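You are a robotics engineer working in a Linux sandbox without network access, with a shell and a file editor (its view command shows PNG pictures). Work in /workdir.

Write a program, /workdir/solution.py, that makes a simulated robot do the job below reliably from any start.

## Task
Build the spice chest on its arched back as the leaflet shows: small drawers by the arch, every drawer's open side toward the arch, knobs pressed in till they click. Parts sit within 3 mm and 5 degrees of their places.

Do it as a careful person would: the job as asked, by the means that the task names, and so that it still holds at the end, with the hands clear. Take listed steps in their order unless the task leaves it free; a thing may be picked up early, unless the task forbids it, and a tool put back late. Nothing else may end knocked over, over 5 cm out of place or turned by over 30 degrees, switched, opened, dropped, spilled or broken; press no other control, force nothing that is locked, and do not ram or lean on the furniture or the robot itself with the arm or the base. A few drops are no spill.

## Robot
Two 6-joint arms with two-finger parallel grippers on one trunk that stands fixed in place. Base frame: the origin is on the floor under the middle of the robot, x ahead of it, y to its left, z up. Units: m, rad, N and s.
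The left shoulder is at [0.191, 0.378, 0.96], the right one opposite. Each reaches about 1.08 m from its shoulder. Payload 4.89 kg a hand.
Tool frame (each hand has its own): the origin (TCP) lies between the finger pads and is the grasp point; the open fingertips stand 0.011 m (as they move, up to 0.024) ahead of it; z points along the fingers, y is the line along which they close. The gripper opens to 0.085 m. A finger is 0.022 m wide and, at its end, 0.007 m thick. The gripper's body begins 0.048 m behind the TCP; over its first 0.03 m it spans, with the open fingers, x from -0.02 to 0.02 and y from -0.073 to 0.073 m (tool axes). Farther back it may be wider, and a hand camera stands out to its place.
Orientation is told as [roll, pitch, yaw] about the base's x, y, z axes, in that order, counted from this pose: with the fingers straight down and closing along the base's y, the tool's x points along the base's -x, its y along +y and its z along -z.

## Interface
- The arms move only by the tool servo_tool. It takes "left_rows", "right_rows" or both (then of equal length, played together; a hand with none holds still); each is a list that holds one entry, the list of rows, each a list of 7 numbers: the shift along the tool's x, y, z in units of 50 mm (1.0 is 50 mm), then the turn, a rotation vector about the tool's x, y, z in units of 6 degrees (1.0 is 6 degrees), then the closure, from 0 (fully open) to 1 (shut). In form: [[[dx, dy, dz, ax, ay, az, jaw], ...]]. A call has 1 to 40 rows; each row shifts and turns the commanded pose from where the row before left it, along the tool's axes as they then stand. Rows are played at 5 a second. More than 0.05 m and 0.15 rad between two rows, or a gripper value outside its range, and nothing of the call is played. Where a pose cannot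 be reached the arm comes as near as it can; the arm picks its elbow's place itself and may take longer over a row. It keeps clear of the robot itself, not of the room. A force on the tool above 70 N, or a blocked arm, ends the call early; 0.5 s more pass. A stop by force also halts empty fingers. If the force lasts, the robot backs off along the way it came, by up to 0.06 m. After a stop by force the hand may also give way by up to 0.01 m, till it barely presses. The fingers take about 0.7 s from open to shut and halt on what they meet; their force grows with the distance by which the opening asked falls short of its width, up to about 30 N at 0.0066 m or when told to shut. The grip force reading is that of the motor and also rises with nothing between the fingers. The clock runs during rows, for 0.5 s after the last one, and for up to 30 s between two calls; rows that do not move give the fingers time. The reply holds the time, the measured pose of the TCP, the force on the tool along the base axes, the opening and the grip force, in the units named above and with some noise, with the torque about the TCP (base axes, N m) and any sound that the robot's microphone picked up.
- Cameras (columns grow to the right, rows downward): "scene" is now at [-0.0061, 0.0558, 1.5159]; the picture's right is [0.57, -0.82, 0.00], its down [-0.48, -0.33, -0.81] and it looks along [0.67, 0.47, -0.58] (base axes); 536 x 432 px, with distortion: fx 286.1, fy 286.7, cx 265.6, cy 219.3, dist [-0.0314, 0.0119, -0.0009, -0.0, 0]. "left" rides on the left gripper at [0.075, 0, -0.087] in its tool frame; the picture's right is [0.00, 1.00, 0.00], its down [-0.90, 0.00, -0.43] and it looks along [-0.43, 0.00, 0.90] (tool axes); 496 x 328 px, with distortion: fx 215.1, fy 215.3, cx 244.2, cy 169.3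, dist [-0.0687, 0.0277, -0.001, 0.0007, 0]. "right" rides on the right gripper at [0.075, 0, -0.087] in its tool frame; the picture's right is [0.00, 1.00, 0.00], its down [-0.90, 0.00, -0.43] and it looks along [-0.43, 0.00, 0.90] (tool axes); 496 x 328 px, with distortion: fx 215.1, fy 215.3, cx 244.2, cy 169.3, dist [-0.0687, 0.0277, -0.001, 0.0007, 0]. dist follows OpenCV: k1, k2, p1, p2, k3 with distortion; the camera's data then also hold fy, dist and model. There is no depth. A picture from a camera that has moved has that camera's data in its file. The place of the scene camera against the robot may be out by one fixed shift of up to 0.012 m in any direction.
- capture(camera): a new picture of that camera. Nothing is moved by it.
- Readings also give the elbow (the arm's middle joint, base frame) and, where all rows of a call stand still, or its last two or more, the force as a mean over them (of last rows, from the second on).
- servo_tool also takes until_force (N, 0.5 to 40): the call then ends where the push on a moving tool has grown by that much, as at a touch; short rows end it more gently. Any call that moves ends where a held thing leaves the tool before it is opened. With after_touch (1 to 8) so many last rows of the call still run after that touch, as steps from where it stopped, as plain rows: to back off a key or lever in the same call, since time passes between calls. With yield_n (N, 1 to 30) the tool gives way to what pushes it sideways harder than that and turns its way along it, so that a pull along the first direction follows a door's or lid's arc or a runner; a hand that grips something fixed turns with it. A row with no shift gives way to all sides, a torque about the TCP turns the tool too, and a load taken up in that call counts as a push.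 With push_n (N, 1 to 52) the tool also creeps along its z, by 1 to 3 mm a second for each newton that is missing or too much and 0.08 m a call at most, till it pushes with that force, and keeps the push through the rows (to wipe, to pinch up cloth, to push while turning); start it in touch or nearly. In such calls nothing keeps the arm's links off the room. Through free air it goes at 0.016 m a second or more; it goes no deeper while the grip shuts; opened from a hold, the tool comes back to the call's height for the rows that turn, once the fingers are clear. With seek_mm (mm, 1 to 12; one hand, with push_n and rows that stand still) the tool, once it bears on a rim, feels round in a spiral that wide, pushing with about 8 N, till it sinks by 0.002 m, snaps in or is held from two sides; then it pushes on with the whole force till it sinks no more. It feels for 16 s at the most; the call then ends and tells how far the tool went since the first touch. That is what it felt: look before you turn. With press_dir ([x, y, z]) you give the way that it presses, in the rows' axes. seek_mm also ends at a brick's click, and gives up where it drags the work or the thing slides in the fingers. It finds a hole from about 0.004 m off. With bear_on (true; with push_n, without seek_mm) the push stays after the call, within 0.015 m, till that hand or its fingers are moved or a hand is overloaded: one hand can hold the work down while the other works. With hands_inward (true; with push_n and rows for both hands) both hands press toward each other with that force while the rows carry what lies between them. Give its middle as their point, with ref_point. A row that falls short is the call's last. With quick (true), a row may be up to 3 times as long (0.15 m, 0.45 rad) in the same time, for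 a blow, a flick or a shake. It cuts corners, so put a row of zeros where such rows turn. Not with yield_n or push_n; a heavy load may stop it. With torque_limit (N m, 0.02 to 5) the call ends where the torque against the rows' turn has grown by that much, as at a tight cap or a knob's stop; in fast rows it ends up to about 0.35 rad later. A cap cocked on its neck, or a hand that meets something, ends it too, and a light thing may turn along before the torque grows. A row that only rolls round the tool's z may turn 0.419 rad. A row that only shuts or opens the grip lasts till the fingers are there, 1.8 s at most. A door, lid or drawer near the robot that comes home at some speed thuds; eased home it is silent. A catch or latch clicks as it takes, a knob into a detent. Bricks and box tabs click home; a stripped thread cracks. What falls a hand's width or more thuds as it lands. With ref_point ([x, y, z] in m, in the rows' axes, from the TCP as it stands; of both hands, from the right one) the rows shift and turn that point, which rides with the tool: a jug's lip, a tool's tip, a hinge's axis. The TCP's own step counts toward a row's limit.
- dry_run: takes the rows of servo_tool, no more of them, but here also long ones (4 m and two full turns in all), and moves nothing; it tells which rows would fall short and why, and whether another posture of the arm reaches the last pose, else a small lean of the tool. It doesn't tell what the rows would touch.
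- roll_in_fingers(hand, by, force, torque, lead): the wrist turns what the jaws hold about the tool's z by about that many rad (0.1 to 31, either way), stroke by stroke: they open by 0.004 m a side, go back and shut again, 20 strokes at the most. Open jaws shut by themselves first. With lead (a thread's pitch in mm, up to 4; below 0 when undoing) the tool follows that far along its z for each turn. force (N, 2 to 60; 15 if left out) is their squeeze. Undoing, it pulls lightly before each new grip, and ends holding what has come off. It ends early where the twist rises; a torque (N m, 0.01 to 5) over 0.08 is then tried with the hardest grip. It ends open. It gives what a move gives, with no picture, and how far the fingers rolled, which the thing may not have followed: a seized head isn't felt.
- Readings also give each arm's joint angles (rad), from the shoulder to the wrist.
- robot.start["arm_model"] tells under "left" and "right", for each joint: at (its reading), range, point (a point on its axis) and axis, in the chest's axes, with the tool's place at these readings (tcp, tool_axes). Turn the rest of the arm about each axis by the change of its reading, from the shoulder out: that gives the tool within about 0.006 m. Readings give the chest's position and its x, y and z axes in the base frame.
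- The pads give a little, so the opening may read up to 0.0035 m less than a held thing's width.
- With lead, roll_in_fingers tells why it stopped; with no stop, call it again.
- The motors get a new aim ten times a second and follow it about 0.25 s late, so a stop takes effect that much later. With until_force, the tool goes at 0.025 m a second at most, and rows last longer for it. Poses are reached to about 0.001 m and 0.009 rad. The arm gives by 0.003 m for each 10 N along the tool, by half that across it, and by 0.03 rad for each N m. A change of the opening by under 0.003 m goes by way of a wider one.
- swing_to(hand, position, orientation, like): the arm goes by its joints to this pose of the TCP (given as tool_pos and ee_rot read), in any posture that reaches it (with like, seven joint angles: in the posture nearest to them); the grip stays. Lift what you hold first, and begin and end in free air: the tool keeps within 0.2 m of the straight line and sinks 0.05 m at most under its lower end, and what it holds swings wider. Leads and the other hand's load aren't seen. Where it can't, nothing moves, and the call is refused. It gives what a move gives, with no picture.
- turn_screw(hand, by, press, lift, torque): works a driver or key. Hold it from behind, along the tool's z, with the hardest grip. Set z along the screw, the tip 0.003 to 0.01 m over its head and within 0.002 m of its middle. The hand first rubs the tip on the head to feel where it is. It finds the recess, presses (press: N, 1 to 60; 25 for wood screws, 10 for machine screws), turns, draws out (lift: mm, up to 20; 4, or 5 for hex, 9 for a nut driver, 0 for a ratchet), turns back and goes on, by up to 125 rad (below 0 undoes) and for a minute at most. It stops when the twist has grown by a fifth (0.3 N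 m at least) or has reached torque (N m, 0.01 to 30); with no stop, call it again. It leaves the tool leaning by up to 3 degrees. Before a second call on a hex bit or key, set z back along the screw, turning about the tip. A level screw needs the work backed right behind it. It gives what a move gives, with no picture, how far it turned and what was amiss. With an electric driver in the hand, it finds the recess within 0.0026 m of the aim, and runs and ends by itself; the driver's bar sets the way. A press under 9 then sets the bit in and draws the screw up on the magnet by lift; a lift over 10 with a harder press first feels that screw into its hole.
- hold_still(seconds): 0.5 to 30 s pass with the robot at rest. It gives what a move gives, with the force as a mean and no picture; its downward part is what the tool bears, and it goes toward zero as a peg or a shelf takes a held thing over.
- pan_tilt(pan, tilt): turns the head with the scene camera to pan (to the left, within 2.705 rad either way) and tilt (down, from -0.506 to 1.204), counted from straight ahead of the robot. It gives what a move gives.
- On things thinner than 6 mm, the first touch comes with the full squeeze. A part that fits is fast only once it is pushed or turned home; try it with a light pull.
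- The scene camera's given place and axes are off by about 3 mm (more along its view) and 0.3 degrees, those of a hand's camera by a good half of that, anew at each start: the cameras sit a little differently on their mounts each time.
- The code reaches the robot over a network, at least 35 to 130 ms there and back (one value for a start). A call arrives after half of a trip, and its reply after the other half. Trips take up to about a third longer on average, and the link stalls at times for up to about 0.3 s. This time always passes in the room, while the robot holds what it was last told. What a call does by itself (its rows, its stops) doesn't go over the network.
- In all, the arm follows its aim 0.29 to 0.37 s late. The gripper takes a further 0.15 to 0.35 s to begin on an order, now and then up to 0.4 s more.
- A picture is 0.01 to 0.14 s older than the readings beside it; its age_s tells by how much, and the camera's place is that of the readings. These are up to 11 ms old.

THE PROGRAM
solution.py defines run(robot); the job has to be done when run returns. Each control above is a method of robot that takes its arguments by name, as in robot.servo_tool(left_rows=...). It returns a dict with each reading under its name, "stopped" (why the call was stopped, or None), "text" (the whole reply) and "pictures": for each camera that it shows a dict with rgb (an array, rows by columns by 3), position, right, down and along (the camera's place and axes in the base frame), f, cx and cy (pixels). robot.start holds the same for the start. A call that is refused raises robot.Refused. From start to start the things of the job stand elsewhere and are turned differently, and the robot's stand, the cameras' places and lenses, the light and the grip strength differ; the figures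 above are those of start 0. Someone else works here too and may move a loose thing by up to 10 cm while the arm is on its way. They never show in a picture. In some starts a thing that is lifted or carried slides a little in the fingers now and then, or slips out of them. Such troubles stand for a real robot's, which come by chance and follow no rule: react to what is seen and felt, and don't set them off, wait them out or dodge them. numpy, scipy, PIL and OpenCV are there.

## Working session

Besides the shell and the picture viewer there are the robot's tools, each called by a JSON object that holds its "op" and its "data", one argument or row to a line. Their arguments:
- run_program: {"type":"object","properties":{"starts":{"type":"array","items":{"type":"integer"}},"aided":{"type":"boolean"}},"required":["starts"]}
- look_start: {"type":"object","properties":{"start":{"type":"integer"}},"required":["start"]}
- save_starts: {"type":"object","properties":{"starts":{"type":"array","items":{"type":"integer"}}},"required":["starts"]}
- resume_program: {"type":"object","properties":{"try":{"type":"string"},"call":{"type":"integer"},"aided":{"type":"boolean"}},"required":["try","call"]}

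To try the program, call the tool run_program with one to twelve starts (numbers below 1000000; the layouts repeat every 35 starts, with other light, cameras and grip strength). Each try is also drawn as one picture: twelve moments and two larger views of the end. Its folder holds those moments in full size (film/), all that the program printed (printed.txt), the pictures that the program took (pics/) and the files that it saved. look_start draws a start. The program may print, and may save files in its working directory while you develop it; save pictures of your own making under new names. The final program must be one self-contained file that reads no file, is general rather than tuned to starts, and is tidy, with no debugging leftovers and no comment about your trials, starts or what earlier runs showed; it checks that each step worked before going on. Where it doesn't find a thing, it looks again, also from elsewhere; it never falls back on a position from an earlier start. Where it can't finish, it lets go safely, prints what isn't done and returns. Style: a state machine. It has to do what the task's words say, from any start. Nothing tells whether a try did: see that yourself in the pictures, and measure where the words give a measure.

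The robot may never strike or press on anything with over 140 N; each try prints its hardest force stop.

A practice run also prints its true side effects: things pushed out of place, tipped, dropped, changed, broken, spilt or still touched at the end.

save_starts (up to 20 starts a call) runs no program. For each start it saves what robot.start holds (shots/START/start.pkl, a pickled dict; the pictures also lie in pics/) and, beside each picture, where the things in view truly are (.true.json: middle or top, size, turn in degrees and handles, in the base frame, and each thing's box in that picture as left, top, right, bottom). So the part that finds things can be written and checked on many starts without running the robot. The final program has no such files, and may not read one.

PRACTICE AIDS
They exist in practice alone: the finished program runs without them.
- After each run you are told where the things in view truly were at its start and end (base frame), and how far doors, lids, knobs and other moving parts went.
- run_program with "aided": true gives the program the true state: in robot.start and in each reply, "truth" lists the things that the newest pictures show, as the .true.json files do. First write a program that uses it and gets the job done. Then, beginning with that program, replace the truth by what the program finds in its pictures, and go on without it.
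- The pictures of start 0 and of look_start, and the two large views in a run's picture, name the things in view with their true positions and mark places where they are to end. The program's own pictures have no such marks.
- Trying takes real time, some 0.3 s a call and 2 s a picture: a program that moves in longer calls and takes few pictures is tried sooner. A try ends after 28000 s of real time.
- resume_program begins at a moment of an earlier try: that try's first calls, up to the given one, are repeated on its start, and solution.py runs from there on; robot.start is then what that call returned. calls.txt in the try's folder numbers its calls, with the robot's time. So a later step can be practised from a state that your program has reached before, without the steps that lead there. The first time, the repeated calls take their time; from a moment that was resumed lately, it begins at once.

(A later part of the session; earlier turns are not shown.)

```bash
cd /workdir; grep -v '^  #' runs/031_start93/log.txt | head -120
```

```text
>> locate side cpu1
   found arched back (864.5 -1.7 748.1) yaw -29.97 tilt 0.08
>> calibrate side cpu1
>> survey side cpu3
   found side (750.1 262.0 780.8) yaw 89.95 tilt 0.08
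   orient flip False [   0.   -233.72 -127.86 -105.9 ] (750.1 262.0 780.8) yaw 89.95 tilt 0.08
   found plain dovetailed board (795.3 262.0 780.6) yaw 89.94 tilt 0.12
   found grooved dovetailed board (840.3 262.0 780.6) yaw 89.92 tilt 0.18
   orient flip False [  0.   -69.92   0.15 -69.87] (840.3 262.0 780.6) yaw 89.92 tilt 0.18
   found shelf (885.2 261.8 780.8) yaw -90.13 tilt 0.02
   orient flip False [  0.   -26.65   0.05 -26.68] (885.2 261.8 780.8) yaw -90.13 tilt 0.02
   found side (705.1 262.1 780.8) yaw 90.00 tilt 0.11
   orient flip False [   0.   -194.41 -140.36  -52.2 ] (705.1 262.1 780.8) yaw 90.00 tilt 0.11
   found divider (929.9 306.9 780.7) yaw 89.65 tilt 0.01
   found divider (929.8 216.8 780.7) yaw 90.26 tilt 0.01
   found wide drawer (705.7 -283.2 774.6) yaw 86.72 tilt 0.09
   orient flip False [   0.   -227.19 -224.7     0.3 ] (705.7 -283.2 774.6) yaw 86.72 tilt 0.09
   found small drawer (803.9 -178.0 774.6) yaw 80.68 tilt 0.03
   orient flip True [  0.   -75.98 -46.92  -2.45] (803.9 -178.0 774.6) yaw -99.32 tilt 0.03
   found small drawer (828.3 -293.6 774.7) yaw 37.66 tilt 0.04
   orient flip True [  0.   -71.87 -49.28 -11.16] (828.3 -293.6 774.7) yaw -142.34 tilt 0.04
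   found knob block (907.0 -262.3 750.7) yaw 89.95 tilt 0.04
   found knob (987.2 -178.3 754.9) yaw -1.07 tilt 0.00
   found knob (980.5 -263.3 754.9) yaw 0.25 tilt 0.01
   found knob (859.6 -207.1 747.8) yaw -88.59 tilt 76.00
   found knob (956.3 -310.4 754.8) yaw 0.68 tilt 0.00
   found small drawer (822.4 -425.6 774.5) yaw 154.36 tilt 0.06
   orient flip False [   0.   -117.08 -102.77   -1.15] (822.4 -425.6 774.5) yaw 154.36 tilt 0.06
>> choose side cpu14
>> make_room side cpu14
>> draw_near side cpu14
   grasped arched back right cost 0.00 (864.9 -1.7 749.0) yaw -30.31 tilt 0.29 w 0.068 [0.2 -0.0 0.3]mm [-0 1 -1]mrad sup 0.91 144
>> choose side cpu14
>> make_room side cpu14
>> choose side cpu14
>> select side cpu14
>> pick side cpu14
   grasped side right cost 0.14 (705.6 262.0 780.9) yaw 89.78 tilt 0.28 w 0.0119 [-0.1 -0.0 0.1]mm [0 1 -4]mrad sup 0.94 117
>> dispatch side cpu14
>> carry side cpu14
!! carry: the right arm stopped in row 9 (right hand): the held thing left the tool; the commanded pose is now the measured one
>> recover side cpu15
>> choose side cpu15
>> survey side cpu15
   found side (705.7 263.8 753.9) yaw -92.00 tilt 89.73
   orient flip False [  0.   -72.89   0.28 -72.97] (705.7 263.8 753.9) yaw -92.00 tilt 89.73
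>> choose side cpu17
>> select side cpu17
>> pick side cpu19
   grasped side left cost 0.27 (748.4 261.9 780.8) yaw 89.70 tilt 0.29 w 0.0121 [-0.1 0.7 0.1]mm [-0 0 -2]mrad sup 0.89 132
>> dispatch side cpu19
>> hand_over side cpu19
   grasped side right cost 0.56 (738.1 1.4 907.4) yaw 84.65 tilt 30.96 w 0.0119 [0.0 0.0 0.1]mm [-5 -2 -0]mrad sup 0.90 166
>> dispatch side cpu19
>> carry side cpu19
>> align side cpu19
   at [-0.7 -0.3 29.2]mm [2 -0 -14]mrad slid [1.6 0.0 -1.4]mm [2 27 -3]mrad chest (789.7 -0.2 748.8) yaw -29.61  sup 0.93 455 0.96 359
   orient flip False [   0.   -339.33 -143.27 -195.92] (876.6 -50.4 813.0) yaw 59.58 tilt 0.10
>> enter side cpu19
   h [-0.8 -0.3 4.4]mm [2 1 4]mrad 
   at [0.0 -0.6 4.2]mm [1 1 5]mrad slid [1.7 0.1 -1.6]mm [1 27 -4]mrad chest (789.1 -0.4 748.8) yaw -29.74  sup 0.87 244 0.97 248
>> slide_home side cpu20
   h [0.1 -0.6 -0.0]mm [1 1 5]mrad 
   h [0.2 -0.6 -0.0]mm [1 -1 5]mrad *
>> check side cpu20
   sits side 0.2 [0.1 -0.4 -0.0]mm [1 -2 7]mrad sup 0.95 464 chest 0.97
>> choose side cpu20
>> select side cpu20
>> pick side cpu20
   grasped side left cost 0.51 (705.7 263.2 754.1) yaw -92.22 tilt 89.60 w 0.0701 [0.6 -0.1 -0.5]mm [0 -1 -1]mrad sup 0.67 151
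>> dispatch side cpu20
>> hand_over side cpu20
   grasped side right cost 0.14 (737.4 5.3 914.2) yaw 172.43 tilt 55.02 w 0.0119 [-1.1 -8.3 -0.1]mm [-2 -4 122]mrad sup 0.72 245
>> dispatch side cpu21
>> carry side cpu21
>> align side cpu21
   at [-1.0 -1.1 27.7]mm [-0 -2 -6]mrad slid [0.7 0.0 0.3]mm [3 -6 -6]mrad chest (789.8 -1.2 748.7) yaw -29.57  sup 0.60 369 0.86 698
   orient flip False [   0.   -175.73  -62.37 -113.17] (702.4 49.5 811.4) yaw -119.90 tilt 0.10
>> enter side cpu22
   h [-0.8 -0.4 12.4]mm [6 -4 2]mrad *
   at [17.9 0.8 15.9]mm [6 1 5]mrad slid [18.9 0.1 0.1]mm [3 -3 -4]mrad chest (789.8 -1.3 748.8) yaw -29.58  sup 0.87 209 0.93 408
   h [0.2 0.4 11.9]mm [-1 -6 6]mrad *
   at [0.3 0.5 15.3]mm [-5 -3 9]mrad slid [18.8 0.2 0.1]mm [-1 0 -1]mrad chest (789.8 -1.4 748.8) yaw -29.61  sup 0.87 186 0.94 449
   h [-0.2 -1.2 4.3]mm [-3 -1 3]mrad 
   at [-0.1 -0.7 4.4]mm [-2 -1 4]mrad slid [18.8 0.2 0.2]mm [0 -0 0]mrad chest (789.5 -1.1 748.8) yaw -29.63  sup 0.86 184 0.92 453
>> slide_home side cpu23
   h [-0.1 -0.6 0.3]mm [-2 2 6]mrad 
   h [-0.2 -0.7 0.3]mm [-2 2 4]mrad *
>> check plain dovetailed board cpu23
   sits side 0.2 [-0.4 -0.7 0.1]mm [-3 1 -2]mrad sup 0.81 334 chest 0.93
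>> choose plain dovetailed board cpu23
>> select plain dovetailed board cpu23
>> pick plain dovetailed board cpu23
   grasped plain dovetailed board left cost 0.00 (794.7 262.2 780.6) yaw 89.88 tilt 0.40 w 0.0119 [0.2 0.5 -0.1]mm [-0 -0 -1]mrad sup 0.83 132
>> dispatch plain dovetailed board cpu23
>> carry plain dovetailed board cpu23
>> align plain dovetailed board cpu23
   at [-0.8 -1.0 85.8]mm [-4 5 0]mrad slid [0.2 -0.1 0.4]mm [-6 0 -1]mrad chest (788.5 -0.6 749.0) yaw -29.47  sup 0.88 350 0.82 1314
>> enter plain dovetailed board cpu24
   h [0.2 -0.3 69.1]mm [-1 -5 0]mrad *
   at [0.3 -0.5 74.8]mm [3 -9 4]mrad slid [0.1 -0.2 0.5]mm [-2 -7 4]mrad chest (788.8 -0.4 748.9) yaw -29.39  sup 0.87 170 0.76 696
   h [0.7 0.1 70.6]mm [-2 -0 2]mrad *
   at [0.0 0.9 74.0]mm [-1 6 1]mrad slid [0.1 -0.3 0.5]mm [-1 -6 2]mrad chest (788.8 -0.5 748.9) yaw -29.48  sup 0.83 170 0.77 700
   h [0.3 -1.3 70.6]mm [-1 -1 2]mrad *
   at [0.4 -1.3 74.2]mm [1 2 -2]mrad slid [-0.0 -0.2 0.6]mm [1 -5 0]mrad chest (788.6 -0.6 749.0) yaw -29.36  sup 0.84 170 0.73 734
   h [0.8 -0.2 69.9]mm [1 -3 -2]mrad *
   at [0.8 -0.1 74.2]mm [1 -2 1]mrad slid [0.1 -0.1 0.4]mm [1 -7 2]mrad chest (788.8 -0.6 748.9) yaw -29.42  sup 0.84 170 0.75 689
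   h [-0.8 0.4 69.6]mm [1 -9 1]mrad *
   at [-1.1 0.3 74.4]mm [-3 -0 -2]mrad slid [0.1 -0.1 0.7]mm [-0 -8 -1]mrad chest (788.8 -0.8 748.8) yaw -29.45  sup 0.84 170 0.78 719
   h [1.8 1.4 70.5]mm [-4 -2 5]mrad *
   at [0.6 1.4 73.8]mm [-3 0 8]mrad slid [0.0 -0.1 0.5]mm [0 -7 -0]mrad chest (788.9 -0.5 748.9) yaw -29.46  sup 0.80 170 0.76 680
   h [-0.0 -1.9 70.4]mm [-4 -2 -2]mrad *
   at [-0.2 -1.7 74.8]mm [-3 1 0]mrad slid [0.0 -0.1 0.7]mm [0 -6 -0]mrad chest (788.9 -0.5 748.8) yaw -29.54  sup 0.86 170 0.80 747
   h [-0.5 1.4 70.4]mm [-4 -4 0]mrad *
   at [-0.5 1.6 74.2]mm [-5 2 -2]mrad slid [-0.0 -0.1 0.8]mm [-1 -6 -2]mrad chest (788.9 -0.5 748.9) yaw -29.52  sup 0.83 170 0.78 699
   h [0.9 -1.1 70.5]mm [-4 -1 -2]mrad *
   at [1.0 -1.3 74.6]mm [-2 -6 -1]mrad slid [0.0 -0.1 0.6]mm [1 -6 -0]mrad chest (788.8 -0.8 748.8) yaw -29.48  sup 0.83 170 0.77 733
!! enter: the plain dovetailed board does not find its way in
>> recover plain dovetailed board cpu25
>> choose plain dovetailed board cpu25
```

```bash
cd /workdir; wc -l dev/src/*; cat dev/src/90_job.py
```

```text
    17 dev/src/00_about.py
   158 dev/src/10_geometry.py
   204 dev/src/20_parts.py
   211 dev/src/30_arms.py
    95 dev/src/40_views.py
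   130 dev/src/50_fitting.py
   187 dev/src/60_bench.py
   100 dev/src/65_strays.py
   377 dev/src/70_finding.py
   295 dev/src/80_grasps.py
   616 dev/src/90_job.py
  2390 total
# --------------------------------------------------------------------------------------
# The job, as a state machine: each state is a method that returns the next state.
# --------------------------------------------------------------------------------------

USUAL_TABLE_HEIGHT = 0.74
# Where to look, from the middle of the kit, and for what first.
SURVEY = {(-0.03, 0.25): BOARDS, (-0.12, 0.25): BOARDS, (0.07, 0.25): BOARDS,
          (-0.05, -0.2): DRAWERS, (-0.05, -0.4): DRAWERS,
          (0.12, -0.2): (KNOB,), (0.12, -0.38): (KNOB,), (0, 0): (BACK,), (0.13, -0.05): (), (0, -0.56): (),
          (-0.13, -0.05): (), (0, 0.42): ()}
PROBES = np.array([(0, 0), (0, 0.8), (0, -0.8), (0.9, 0), (-0.9, 0), (1, 1.5), (-1, -1.5), (-1, 1.5), (1, -1.5)]) * MM
TROUBLES_PER_GRIP, TROUBLES_PER_PART, TROUBLES_IN_ALL = 3, 14, 50


class Assembly:
    def __init__(self, robot):
        self.rig = Rig(robot)
        self.bench = Bench(self.rig)
        self.done = {}  # the part that was put in each place
        self.seated = set()  # those that were seen, heard or felt to be all the way down
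        self.clicked = set()  # the knobs that were heard to snap in
        self.lost = []  # parts to be looked for, where they last were
        self.grip = None  # the grip that is to be taken next
        self.held = None  # the grip that is in force
        self.push = None  # the push that is to free a part
        self.goal = None  # where the held part goes next
        self.seat = None  # the pose that it is to have in the chest's frame
        self.origin = None  # where it was taken from
        self.spots = []  # where else it may be put down
        self.within_reach = self.in_doubt = self.searched_in_vain = self.given_up = False
        self.troubles, self.troubles_with_grip = Counter(), 0

    @property
    def place(self):
        return next((place for place in LEAFLET if place not in self.done), None)

    @property
    def proud(self):
        """The first place whose part is not known to be down."""
        return next((place for place, part in self.done.items() if part not in self.seated), None)

    @property
    def askew(self):
        """By how much to look from another side than at the last attempt."""
        return (0, 0.4, -0.4)[self.troubles[self.place] % 3]

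    def run(self):
        state = self.locate
        while state:
            try:
                state = state()
            except (Trouble, self.rig.robot.Refused) as trouble:
                print(f"{state.__name__}: {trouble}")
                state = self.after_trouble(state)
        self.report()

    def after_trouble(self, state):
        """The state that follows a step that did not work out."""
        if state == self.withdraw:
            return None
        if self.given_up:
            return self.withdraw
        self.count_trouble()
        return self.recover if len(self.bench.outline) else self.locate

    def count_trouble(self):
        self.troubles[self.place] += 1
        self.troubles_with_grip += 1
        if self.troubles[self.place] > TROUBLES_PER_PART or sum(self.troubles.values()) > TROUBLES_IN_ALL:
            self.given_up = True

    def report(self):
        left = Counter(place.shape.name for place in LEAFLET if self.done.get(place) not in self.seated)
        if left:
            print("Not done: " + ", ".join(f"{count} x {name}" for name, count in left.items()))
        else:
            print("Not done: the last check of the chest." if self.in_doubt else "The spice chest is built.")

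    # ---- Looking round ---------------------------------------------------------------

    def locate(self):
        """Finds the kit with the head's camera, then the back and the table's height."""
        bench, attempt = self.bench, sum(self.troubles.values())
        if attempt:
            self.rig.readings = self.rig.robot.pan_tilt(pan=(0, 0.7, -0.7)[(attempt - 1) % 3], tilt=0.7)
        scene = self.rig.view()
        plane = Plane((0, 0), 1.1, USUAL_TABLE_HEIGHT + 0.02, 0.005)
        uv, weight = plane.seen(scene)
        cherry = cv2.GaussianBlur(sample(scene.maps["cherry"], uv) * (weight > 0), (0, 0), 30)
        if cherry.max() < 0.04:
            raise Trouble("the kit is not in sight")
        centre = plane.points.reshape(-1, 3)[cherry.argmax()].astype(float)
        bench.frame = flat_pose(*centre[:2], USUAL_TABLE_HEIGHT, heading(centre))
        bench.unseen = [(bench.frame, np.array([0.25, 1.0, 0.1]))]
        views = [scene]
        for arm, aside in zip(self.rig.arms, (0.0, -0.16)):
            target = apply(bench.frame, (0, aside, 0))
            views += bench.look(arm, target, 0.42, [arm.bearing(target)], 0.95, arm.other.boxes())
        for height in (0, -0.02, 0.02, -0.04, 0.04, -0.06, 0.06):
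            bench.frame = at_height(bench.frame, USUAL_TABLE_HEIGHT + height)
            for T in match_outline(BACK, views, centre, 0.33, bench.z + BACK_THICKNESS, 2, []):
                back = Part(BACK, T)
                fit({back: on_bench(lift=0.01)}, views[1:], reaches=(8, 5, 3, 1.5), calibrate=self.rig.arms)
                if support(back, views[1:]).share > 0.7:
                    bench.add(back)
                    return self.calibrate
                for arm in self.rig.arms:
                    arm.mount = np.eye(4)
        raise Trouble("the back is not in sight")

    def calibrate(self):
        """Looks at the back from many sides, to learn how the cameras sit on the hands."""
        bench, back = self.bench, self.bench.back
        views = []
        for arm in self.rig.arms:
            bearing = arm.bearing(back.p)
            nearer = back.p - direction(bearing) * max(0, norm(back.p - arm.base) - 0.83)
            for target, azimuth, elevation in ((nearer, -1.5, 1.3), (back.p, -0.7, 0.7), (back.p, 0.7, 0.7),
                                               (nearer, 1.5, 1.3)):
                views += bench.look(arm, target, 0.28, [bearing + azimuth + self.askew], elevation)
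            bench.park(arm)
        if fit_cameras(self.rig, back, views).share < (FOUND if self.troubles else CLEAN):
            self.bench = Bench(self.rig)
            raise Trouble("the views of the back do not agree")
        for arm in self.rig.arms:
            arm.cast = colour_cast([view for view in views if view.arm is arm], back)
        frame = flat_pose(*back.p[:2], back.p[2] - BACK_THICKNESS, heading(back.p))
        bench.frame = frame @ pose(X * local(frame, bench.frame[:3, 3])[0])
        return self.survey

    def survey(self):
        """Looks over the table, one stretch after another, till the parts needed now are found."""
        bench, views = self.bench, []
        needed = {BACK, self.place.shape, *(part.shape for part in self.lost)}
        if bench.unseen:
            needed.update(BOARDS + DRAWERS)
        points = {**{tuple(local(bench.frame, part.p)[:2]): (part.shape,) for part in self.lost}, **SURVEY}
        last_seen = local(bench.frame, self.lost[0].p)[:2] if self.lost else None
        while points and needed & set(bench.missing):
            if self.lost:
                point = min(points, key=lambda point: norm(point - last_seen))
            else:
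                point = max(points, key=lambda point: bool(needed & set(bench.missing) & set(points[point])))
            del points[point]
            target = apply(bench.frame, (*point, 0.04))
            fresh = bench.look_round(target, 0.3 if bench.unseen else 0.25, self.askew)
            if fresh:
                views += fresh
                self.lost += review(bench, fresh)
                identify(bench, views, target, 0.22, strict=not self.searched_in_vain)
            if not bench.rack:
                self.note_rack()
        bench.unseen = []
        self.searched_in_vain = not bench.back or not bench.loose(self.place.shape)
        if self.searched_in_vain:
            raise Trouble(f"the {(self.place.shape if bench.back else BACK).name} is not to be found")
        self.lost = []
        return self.choose

    def note_rack(self):
        """The rack lies under the boards, and square to the table."""
        bench = self.bench
        boards = bench.loose(*BOARDS)
        if len(boards) < 6:
            return
        across = np.median([part.T[:3, 1] * np.sign(part.T[:3, 1] @ bench.frame[:3, 0]) for part in boards], 0)
        middle = np.median([part.p for part in boards], 0)
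        frame = flat_pose(*middle[:2], bench.z, heading(across))
        depths = local(frame, [part.p for part in boards])[:, 0]
        frame = frame @ pose(X * (depths.min() + depths.max()) / 2)
        bench.rack = [(frame, np.array([max(0.14, np.ptp(depths) / 2 + 0.025), 0.08, RACK_HEIGHT]))]
        bench.outline = np.vstack([bench.outline, corners(bench.rack)])
        bench.frame = frame @ pose(Y * local(frame, bench.frame[:3, 3])[1])

    def forget(self, part):
        """Takes a part off the bench, to be looked for anew."""
        part.ride(None)
        self.bench.parts.remove(part)
        self.lost.append(part)
        if part.shape is BACK:
            self.within_reach = False

    # ---- Deciding what comes next ----------------------------------------------------

    def choose(self):
        """Sees to what is most pressing; the leaflet's next step comes last."""
        bench = self.bench
        if (self.in_doubt or self.proud) and not self.given_up:
            return self.inspect if self.in_doubt else self.press
        if self.held:
            return self.dispatch
        if self.place is None or self.given_up:
            return self.withdraw
        if self.lost or bench.unseen or not bench.back or not bench.loose(self.place.shape):
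            return self.survey
        return self.select if self.within_reach else self.make_room

    def select(self):
        """Picks out the next part and a grip: one to build with, else one to hand it over or lay it anew."""
        bench, place = self.bench, self.place
        parts = sorted(bench.loose(place.shape), key=lambda part: local(bench.frame, part.p)[0])
        for part, vacant in itertools.product(parts, (other for other in LEAFLET if other not in self.done)):
            if vacant.shape is part.shape and norm(place_poses(bench.back.T, vacant)[0][:3, 3] - part.p) < 3 * MM:
                self.note_built(part, vacant)  # it has fallen into place
                self.in_doubt = True
                return self.choose
        chest = bench.back.boxes + boxes_of(bench.built)
        parts = [part for part in parts if clearance(part.boxes, chest) < 3 * MM] or parts
        spots = functools.lru_cache(maxsize=None)(lambda part: free_spots(bench, part))
        plans = ((building_holds, lambda grip: goal_in_chest(bench, grip, place)),
                 (any_holds, lambda grip: handover(bench, grip, place)),
                 (any_holds, lambda grip: goal_on_table(bench, grip, spots(grip.part))),
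                 (any_holds, lambda grip: handover(bench, grip, place, and_back=True)))
        for (holds, onward), part in itertools.product(plans, parts):
            for grip in grips(bench, part, holds(part.shape), self.troubles[place]):
                if onward(grip) is not None:
                    self.grip, self.spots = grip, spots(part)
                    return self.pick
        for from_above, part in itertools.product((False, True), sorted(parts, key=lambda part: abs(part.T[2, 2]))):
            for self.push in pushes(bench, part, from_above):
                return self.nudge
        self.forget(parts[0])
        raise Trouble(f"there is no way to grip the {place.shape.name}")

    def dispatch(self):
        """Sends the held part to its place if this grip allows it, else to the other hand or to the table."""
        bench, grip, place = self.bench, self.held, self.place
        wanted = self.within_reach and place.shape is grip.part.shape and not self.given_up
        spots = self.spots + [[self.origin]]
        if self.troubles_with_grip >= TROUBLES_PER_GRIP:
            spots = [[self.origin]] + self.spots
        elif wanted:
            goal = goal_in_chest(bench, grip, place)
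            if goal is not None:
                self.seat = inv(bench.back.T) @ goal
                return self.carry
            passing = handover(bench, grip, place)
            if not passing and goal_on_table(bench, grip, self.spots) is None:
                passing = handover(bench, grip, place, and_back=True)
            if passing:
                self.goal, self.grip = passing
                return self.hand_over
        self.goal = goal_on_table(bench, grip, spots)
        if self.goal is None:
            self.troubles_with_grip = 0
            raise Trouble(f"there is no room to put the {grip.part.shape.name} down")
        return self.set_down

    def make_room(self):
        """Clears the way along which the back is to be drawn within reach."""
        bench, back = self.bench, self.bench.back
        self.goal, way, in_the_way = work_place(bench)
        for part in in_the_way:
            self.spots = free_spots(bench, part, way)
            for self.grip in grips(bench, part, any_holds(part.shape)):
                if goal_on_table(bench, self.grip, self.spots) is not None:
                    return self.pick
        if in_the_way:
            self.forget(in_the_way[0])
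            raise Trouble(f"the {in_the_way[0].shape.name} is in the way and cannot be put aside")
        if norm(self.goal[:3, 3] - back.p) < 0.01:
            self.within_reach = True
            return self.choose
        depth = DOWEL_HEIGHT - 3 * MM
        holds = [hold for x in (-DOWEL_X, DOWEL_X) for hold in holds_about(
            np.array([x, 0, DOWEL_HEIGHT - depth / 2]), -UP, Y, 2 * DOWEL_Y + 6 * MM, depth, (0, 0.12, 0.24))]
        for self.grip in grips(bench, back, holds):
            if usable(bench, self.grip, self.goal):
                return self.draw_near
        self.forget(back)
        raise Trouble("the back is out of reach")

    def draw_near(self):
        """Slides the back over the table by two of its dowels."""
        back, arm, _ = self.grip
        self.grasp()
        stopped = arm.move(at_height(self.goal @ inv(back.offset), arm.T[2, 3]), step=0.012)
        self.let_go()
        if stopped:
            self.forget(back)
            raise Trouble("the back did not come along")
        return self.choose

    # ---- Taking and leaving a part ---------------------------------------------------

    def grasp(self):
        """Takes a last look at the part and closes the hand on it."""
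        part, arm, hold = self.grip
        views = self.bench.look_round(part.p, 0.2, self.askew) if is_lying_knob(part.shape, part.T) else []
< truncated lines 302-313 >
....zeros(3), swing(closing, Y))
        part.offset[1, 3] = inv(hold.T)[1, 3]
        self.held, self.troubles_with_grip = Grip(part, arm, hold._replace(width=arm.width)), 0

    def last_look(self, views):
        bench, (part, arm, _) = self.bench, self.grip
        moved = False
        if part.carrier:
            seen = fit_in_hand(bench, part, self.rig.views())
        else:
            before, view, blockers = part.T, self.rig.view(arm), bench.others(part) + bench.rack
            part.T = best_fit(part, [before], on_bench(4 * MM, 0.5 * MM), views + [view], blockers)[1]
            seen = support(part, [view], blockers)
            moved = norm(part.p - before[:3, 3]) > 0.012 or norm(rotvec(inv(before) @ part.T)) > 0.3
        if moved or (seen.share < LOST + 0.1 and seen.count > 20):
            raise Trouble(f"the {part.shape.name} is no longer where it was")

    def close_in(self):
        part, arm, hold = self.grip
        tool = part.T @ hold.T
        arm.set_jaw(opening(hold))
        arm.move(backed_off(tool, hold.depth + 8 * MM), step=0.015)
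        if arm.move(tool, step=0.005, until_force=8) and norm(arm.T[:3, 3] - tool[:3, 3]) > 2 * MM:
            raise Trouble(f"the fingers met something on their way to the {part.shape.name}")
        arm.settle(tool, within=1.1 * MM, tries=2)
        arm.grip(0)
        if abs(arm.width + 0.5 * MM - hold.width) > hold.play + 0.5 * MM:
            raise Trouble(f"the fingers did not close on the {part.shape.name}")

    @property
    def slipped(self):
        return self.held.arm.width < 0.6 * self.held.hold.width

    def check_grip(self):
        if self.slipped:
            raise Trouble(f"the {self.held.part.shape.name} slipped from the fingers")

    def let_go(self):
        grip, self.held = self.held, None
        grip.part.ride(None)
        self.back_away(grip.arm, grip.hold.depth + 8 * MM)

    def back_away(self, arm, by):
        """Opens the fingers a little and draws the hand back, and upward too if the other one is clear."""
        arm.grip(min(OPEN, arm.width + 0.7 * SLACK))
        clear = arm.within_reach(backed_off(arm.T, by), 0.003)
        above = arm.within_reach(shifted(clear, UP * 0.025))
        if clearance(arm.boxes(above), self.bench.body(arm.other, arm.other.T)) < 5 * MM:
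            above = arm.within_reach(backed_off(clear, 0.025))
        arm.move(clear, above, step=0.012)

    def pick(self):
        part, arm, _ = self.grip
        self.grasp()
        self.origin = part.T
        arm.move(shifted(arm.T, UP * 0.025), step=0.008)
        self.rig.heard = ""
        self.check_grip()
        return self.dispatch

    def hand_over(self):
        """Holds the part up for the other hand, which takes it in a better grip."""
        part, giver, hold = self.held
        self.count_trouble()
        self.bench.go(giver, self.goal @ inv(part.offset), rest=1)
        self.check_grip()
        self.grasp()
        self.back_away(giver, hold.depth + 0.02)
        self.check_grip()
        self.bench.park(giver)
        return self.dispatch

    def set_down(self):
        """Leaves the held part on its spot, and looks how it came to lie."""
        part, arm, _ = self.held
        self.bench.go(arm, shifted(self.goal @ inv(part.offset), UP * 0.025))
        self.check_grip()
        arm.move(shifted(self.goal @ inv(part.offset), -UP * 4 * MM), step=0.002, until_force=3)
        self.let_go()
        self.forget(part)
        self.count_trouble()
        return self.choose

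    def nudge(self):
        """Slides a part that leaves the fingers no room to where it does, and looks how it came to lie."""
        part, arm, start, shift = self.push
        arm.grip(0)
        self.bench.go(arm, shifted(start, UP * 0.03))
        self.forget(part)
        if arm.move(start, step=MM, until_force=3) and arm.T[2, 3] > start[2, 3] + 8 * MM:
            raise Trouble(f"the fingers met something on their way to the {part.shape.name}")
        arm.move(shifted(arm.T, shift), step=0.004, until_force=10)
        free = shifted(arm.T, 3 * MM * (UP - unit(shift)))
        arm.move(free, shifted(free, UP * 0.03), step=0.01)
        self.count_trouble()
        return self.choose

    # ---- Building a part in ----------------------------------------------------------

    @property
    def home(self):
        """Where the held part belongs now; a knob goes where its drawer's hole was seen."""
        T = self.bench.back.T @ self.seat
        return shifted(T, (self.drawer_below.p - T[:3, 3]) * (1, 1, 0)) if self.drawer_below else T

    @property
    def drawer_below(self):
        return self.done[LEAFLET[LEAFLET.index(self.place) - len(DRAWER_PLACES)]] if self.place.shape is KNOB else None

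    @property
    def height(self):
        return self.held.part.p[2] - self.home[2, 3]

    def tool_at(self, height, aside=(0, 0)):
        """The tool's pose that has the held part this high over its place."""
        return self.home @ pose((*aside, height)) @ inv(self.held.part.offset)

    def lower_to(self, height, step, force):
        """Lowers the held part till it is this high or bears with this force. Tells why it stopped, or None."""
        arm = self.held.arm
        stopped = arm.move(shifted(arm.T, UP * (height - self.height)), step=step, until_force=force)
        self.check_grip()
        return stopped

    def carry(self):
        """Brings the part down over its place, without penning the other hand in."""
        arm, goal = self.held.arm, self.tool_at(self.place.entry + 0.016)
        if clearance(arm.boxes(goal), arm.other.boxes()) < 3 * ROOM:
            self.bench.park(arm.other)
        if self.bench.attain(arm, arm.within_reach(shifted(goal, UP * SAG), 0.006)):
            arm.move(goal, step=0.005, until_force=4)
        else:
            self.bench.go(arm, goal)
        self.check_grip()
        return self.align

    def align(self):
        """Looks at the part and its place from two sides, and makes sure that it is the right way round."""
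        bench, (part, arm, _) = self.bench, self.held
        facing = heading(arm.T[:3, 1] if part.shape is KNOB else self.home[:3, 1])
        askew = 0.6 if part.shape is KNOB else 0.5 * (part.shape is SMALL and abs(part.offset[1, 0]) > 0.5)
        azimuths = [facing + side + sign * (askew + self.askew) for side in (0, np.pi) for sign in (1, -1)]
        sight = dict(arm=arm.other, target=part.p - UP * (part.shape.half[2] - 5 * MM),
                     distance=0.17 + 0.5 * part.shape.half[0], elevation=0.35 if part.shape is KNOB else 0.55,
                     avoid=arm.boxes(self.tool_at(0), OPEN))
        views = bench.look(azimuths=azimuths, **sight)
        if not views:
            raise Trouble("the other hand finds no view of the place")
        vantage = arm.other.T
        views += bench.look(azimuths=heading((vantage @ CAMERA)[:3, 2]) + np.array([1.3, -1.3]), **sight)
        bench.attain(arm.other, vantage, rest=1)
        views.append(self.rig.view(arm))
        self.measure(views)
        if orient(part, views, bench.others(part)):
            return self.recover
        if part.certainty < CERTAIN:
            raise Trouble(f"it is not clear which way round the {part.shape.name} is")
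        return self.enter

    def measure(self, views):
        """Sees how the held part sits in the fingers, and where the chest lies."""
        bench, (part, arm, _) = self.bench, self.held
        self.check_grip()
        if fit_chest(bench, views, reaches=(6, 3, 1.5)).share < LOST + 0.1:
            self.in_doubt = True
            raise Trouble("the chest is not as it was")
        if fit_in_hand(bench, part, views).share < LOST:
            raise Trouble(f"the {part.shape.name} is not to be seen in the fingers")
        loose = {self.drawer_below: on_bench(0.4 * MM, 0.1 * MM, 0.001)} if self.drawer_below else {}
        fit_chest(bench, views, {part: in_hand(arm), **loose}, (2, 1.5))

    def enter(self):
        """Feels for the opening with a light touch, a little aside each time that it meets a rim."""
        (part, arm, _), entry = self.held, self.place.entry
        feet = part.shape.half * [(-1, 0, -1), (1, 0, -1)]
        for aside in PROBES:
            poised = self.tool_at(entry + 3 * MM, aside)
            too_low = (apply(poised @ part.offset, feet) - apply(part.T, feet))[:, 2].max(initial=0)
            arm.move(shifted(arm.T, UP * too_low), poised, step=0.006)
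            arm.settle(poised, apply(part.offset, feet))
            self.lower_to(entry - 8 * MM, MM, self.place.touch)
            sunk = max(0, entry - self.height)
            if sunk > 5 * MM and part.shape.half[0] > 0.05:
                self.measure(self.rig.views())  # one end may rest on a rim while the other swings down
            off = local(self.home, apply(part.T, feet)) - feet
            if sunk > 5 * MM and np.ptp(off[:, 2]) < 6 * MM and norm(off[:, :2]).max() < 5 * MM:
                return self.slide_home
            arm.move(shifted(arm.T, UP * (2 * sunk + 4 * MM)), step=0.002, rest=1)
            if part.shape is not KNOB:
                self.measure(self.rig.views())
        self.in_doubt = True
        raise Trouble(f"the {part.shape.name} does not find its way in")

    def slide_home(self):
        """Slides the part down as far as it goes with a light push, and lets go of it."""
        part, _, hold = self.held
        last = release_height(part.shape, part.offset, hold.width)
        for more in (1, 2.5, 2.5):
            self.lower_to(last or -2 * MM, 2 * MM, self.place.touch + more)
            if self.height < last + 5 * MM:
                break
        if not last and self.height < 6 * MM:
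            self.lower_to(-5 * MM, MM, 15 if part.shape is KNOB else 7)
        self.in_doubt = abs(self.height - last) > 4 * MM
        self.let_go()
        self.note_built(part, self.place)
        return self.check

    def note_built(self, part, place):
        part.ride(self.bench.back)
        self.done[place] = part

    def is_fast(self, part):
        """Whether the part holds once it is down: a knob has to have clicked."""
        if part.shape is KNOB and ("snap" in self.rig.heard or "click" in self.rig.heard):
            self.clicked.add(part)
            self.rig.heard = ""
        return part.shape is not KNOB or part in self.clicked

    def check(self):
        """Sees whether the part sits in its place."""
        bench, (place, part) = self.bench, list(self.done.items())[-1]
        views = self.rig.views()
        fit_chest(bench, views, {part: on_bench(MM)})
        high = stands_proud(bench, part, place, views)
        if self.is_fast(part) and high is not None and high < SEATED and not self.in_doubt:
            self.seated.add(part)
        self.in_doubt = part not in self.seated or self.place is None
        return self.choose

    def inspect(self):
        """Looks the whole chest over for parts that are not home."""
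        bench, before = self.bench, self.bench.back.p
        views = bench.look_round(before + UP * (DEPTH + 0.01), 0.25, self.askew)
        if not views or find_chest(bench, views).share < LOST:
            raise Trouble("the chest is not to be seen")
        if not self.done and norm(bench.back.p - before) > 0.02:
            self.within_reach = False
        for place, part in list(self.done.items()):
            high = stands_proud(bench, part, place, views)
            if high is None and part not in self.clicked:
                self.forget(self.done.pop(place))
                self.count_trouble()
            elif high is None or high > RISEN:
                self.seated.discard(part)
        self.in_doubt = False
        return self.choose

    def press(self):
        """Pushes a part down with the closed fingertips, at its higher end, and feels how far it goes."""
        bench, place, part = self.bench, self.proud, self.done[self.proud]
        along = np.sign(part.T[2, 0]) * max(0, part.shape.half[0] - 0.028)
        point = apply(part.T, (along, 0, part.shape.half[2]))
        arm = bench.free_arm(point)
        over = fingertips_over(bench, arm, point)
        self.in_doubt = True
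        if over is None:
            raise Trouble(f"the {part.shape.name} cannot be reached to press it")
        arm.grip(0)
        bench.go(arm, over)
        seen = part.offset[2, 3] - place.z
        stopped = arm.move(shifted(over, -UP * (seen + 0.03)), step=0.002, until_force=25 if part.shape is KNOB else 12)
        felt = local(bench.back.T, corners(arm.boxes()))[:, 2].min() - part.shape.half[2] - place.z
        arm.move(over, step=0.01)
        self.back_away(arm, 0.01)
        if not self.is_fast(part):
            self.forget(self.done.pop(place))
            raise Trouble("the knob does not click")
        if not stopped or felt > (SEATED if seen > SEATED else 2 * SEATED):
            raise Trouble(f"the {part.shape.name} does not go all the way down")
        self.seated.add(part)
        self.count_trouble()
        self.in_doubt = seen > RISEN
        part.offset = at_height(part.offset, place.z)
        return self.choose

    # ---- Troubles and the end --------------------------------------------------------

    def recover(self):
        """Gets the hands clear, and takes stock of what they still hold."""
        bench = self.bench
        if self.held and self.slipped:
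            part, self.held = self.held.part, None
            over_place = norm(local(bench.back.T, part.p)[:2] - (self.place.x, self.place.y)) < 0.01
            if over_place and part.shape is self.place.shape and self.is_fast(part):
                self.note_built(part, self.place)
                self.in_doubt = True
            else:
                self.forget(part)
        for arm in self.rig.arms:
            close = clearance(arm.boxes(), bench.obstacles(arm) + boxes_of(self.lost)) < ROOM
            if close and not bench.carried_by(arm):
                self.back_away(arm, 0.03)
        if self.held:
            part, arm, hold = self.held
            self.held = Grip(part, arm, hold._replace(T=inv(part.offset)))
            lifted = [arm.within_reach(shifted(arm.T, UP * lift), 0.003) for lift in np.arange(0, 0.1, 0.01)]
            arm.move(max(lifted, key=lambda T: clearance(bench.body(arm, T), bench.obstacles(arm), ROOM)), step=0.003)
            if not bench.park(arm.other) and bench.park(arm):
                bench.park(arm.other)
        return self.choose

    def withdraw(self):
        """Leaves what is still held on whatever lies below it, and takes the hands clear."""
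        if self.held:
            arm = self.held.arm
            arm.move(at_height(arm.T, self.bench.z), step=0.004, until_force=4)
            self.let_go()
        for arm in 2 * self.rig.arms:
            self.bench.park(arm)
        return None


def run(robot):
    cv2.setNumThreads(1)
    Assembly(robot).run()
```

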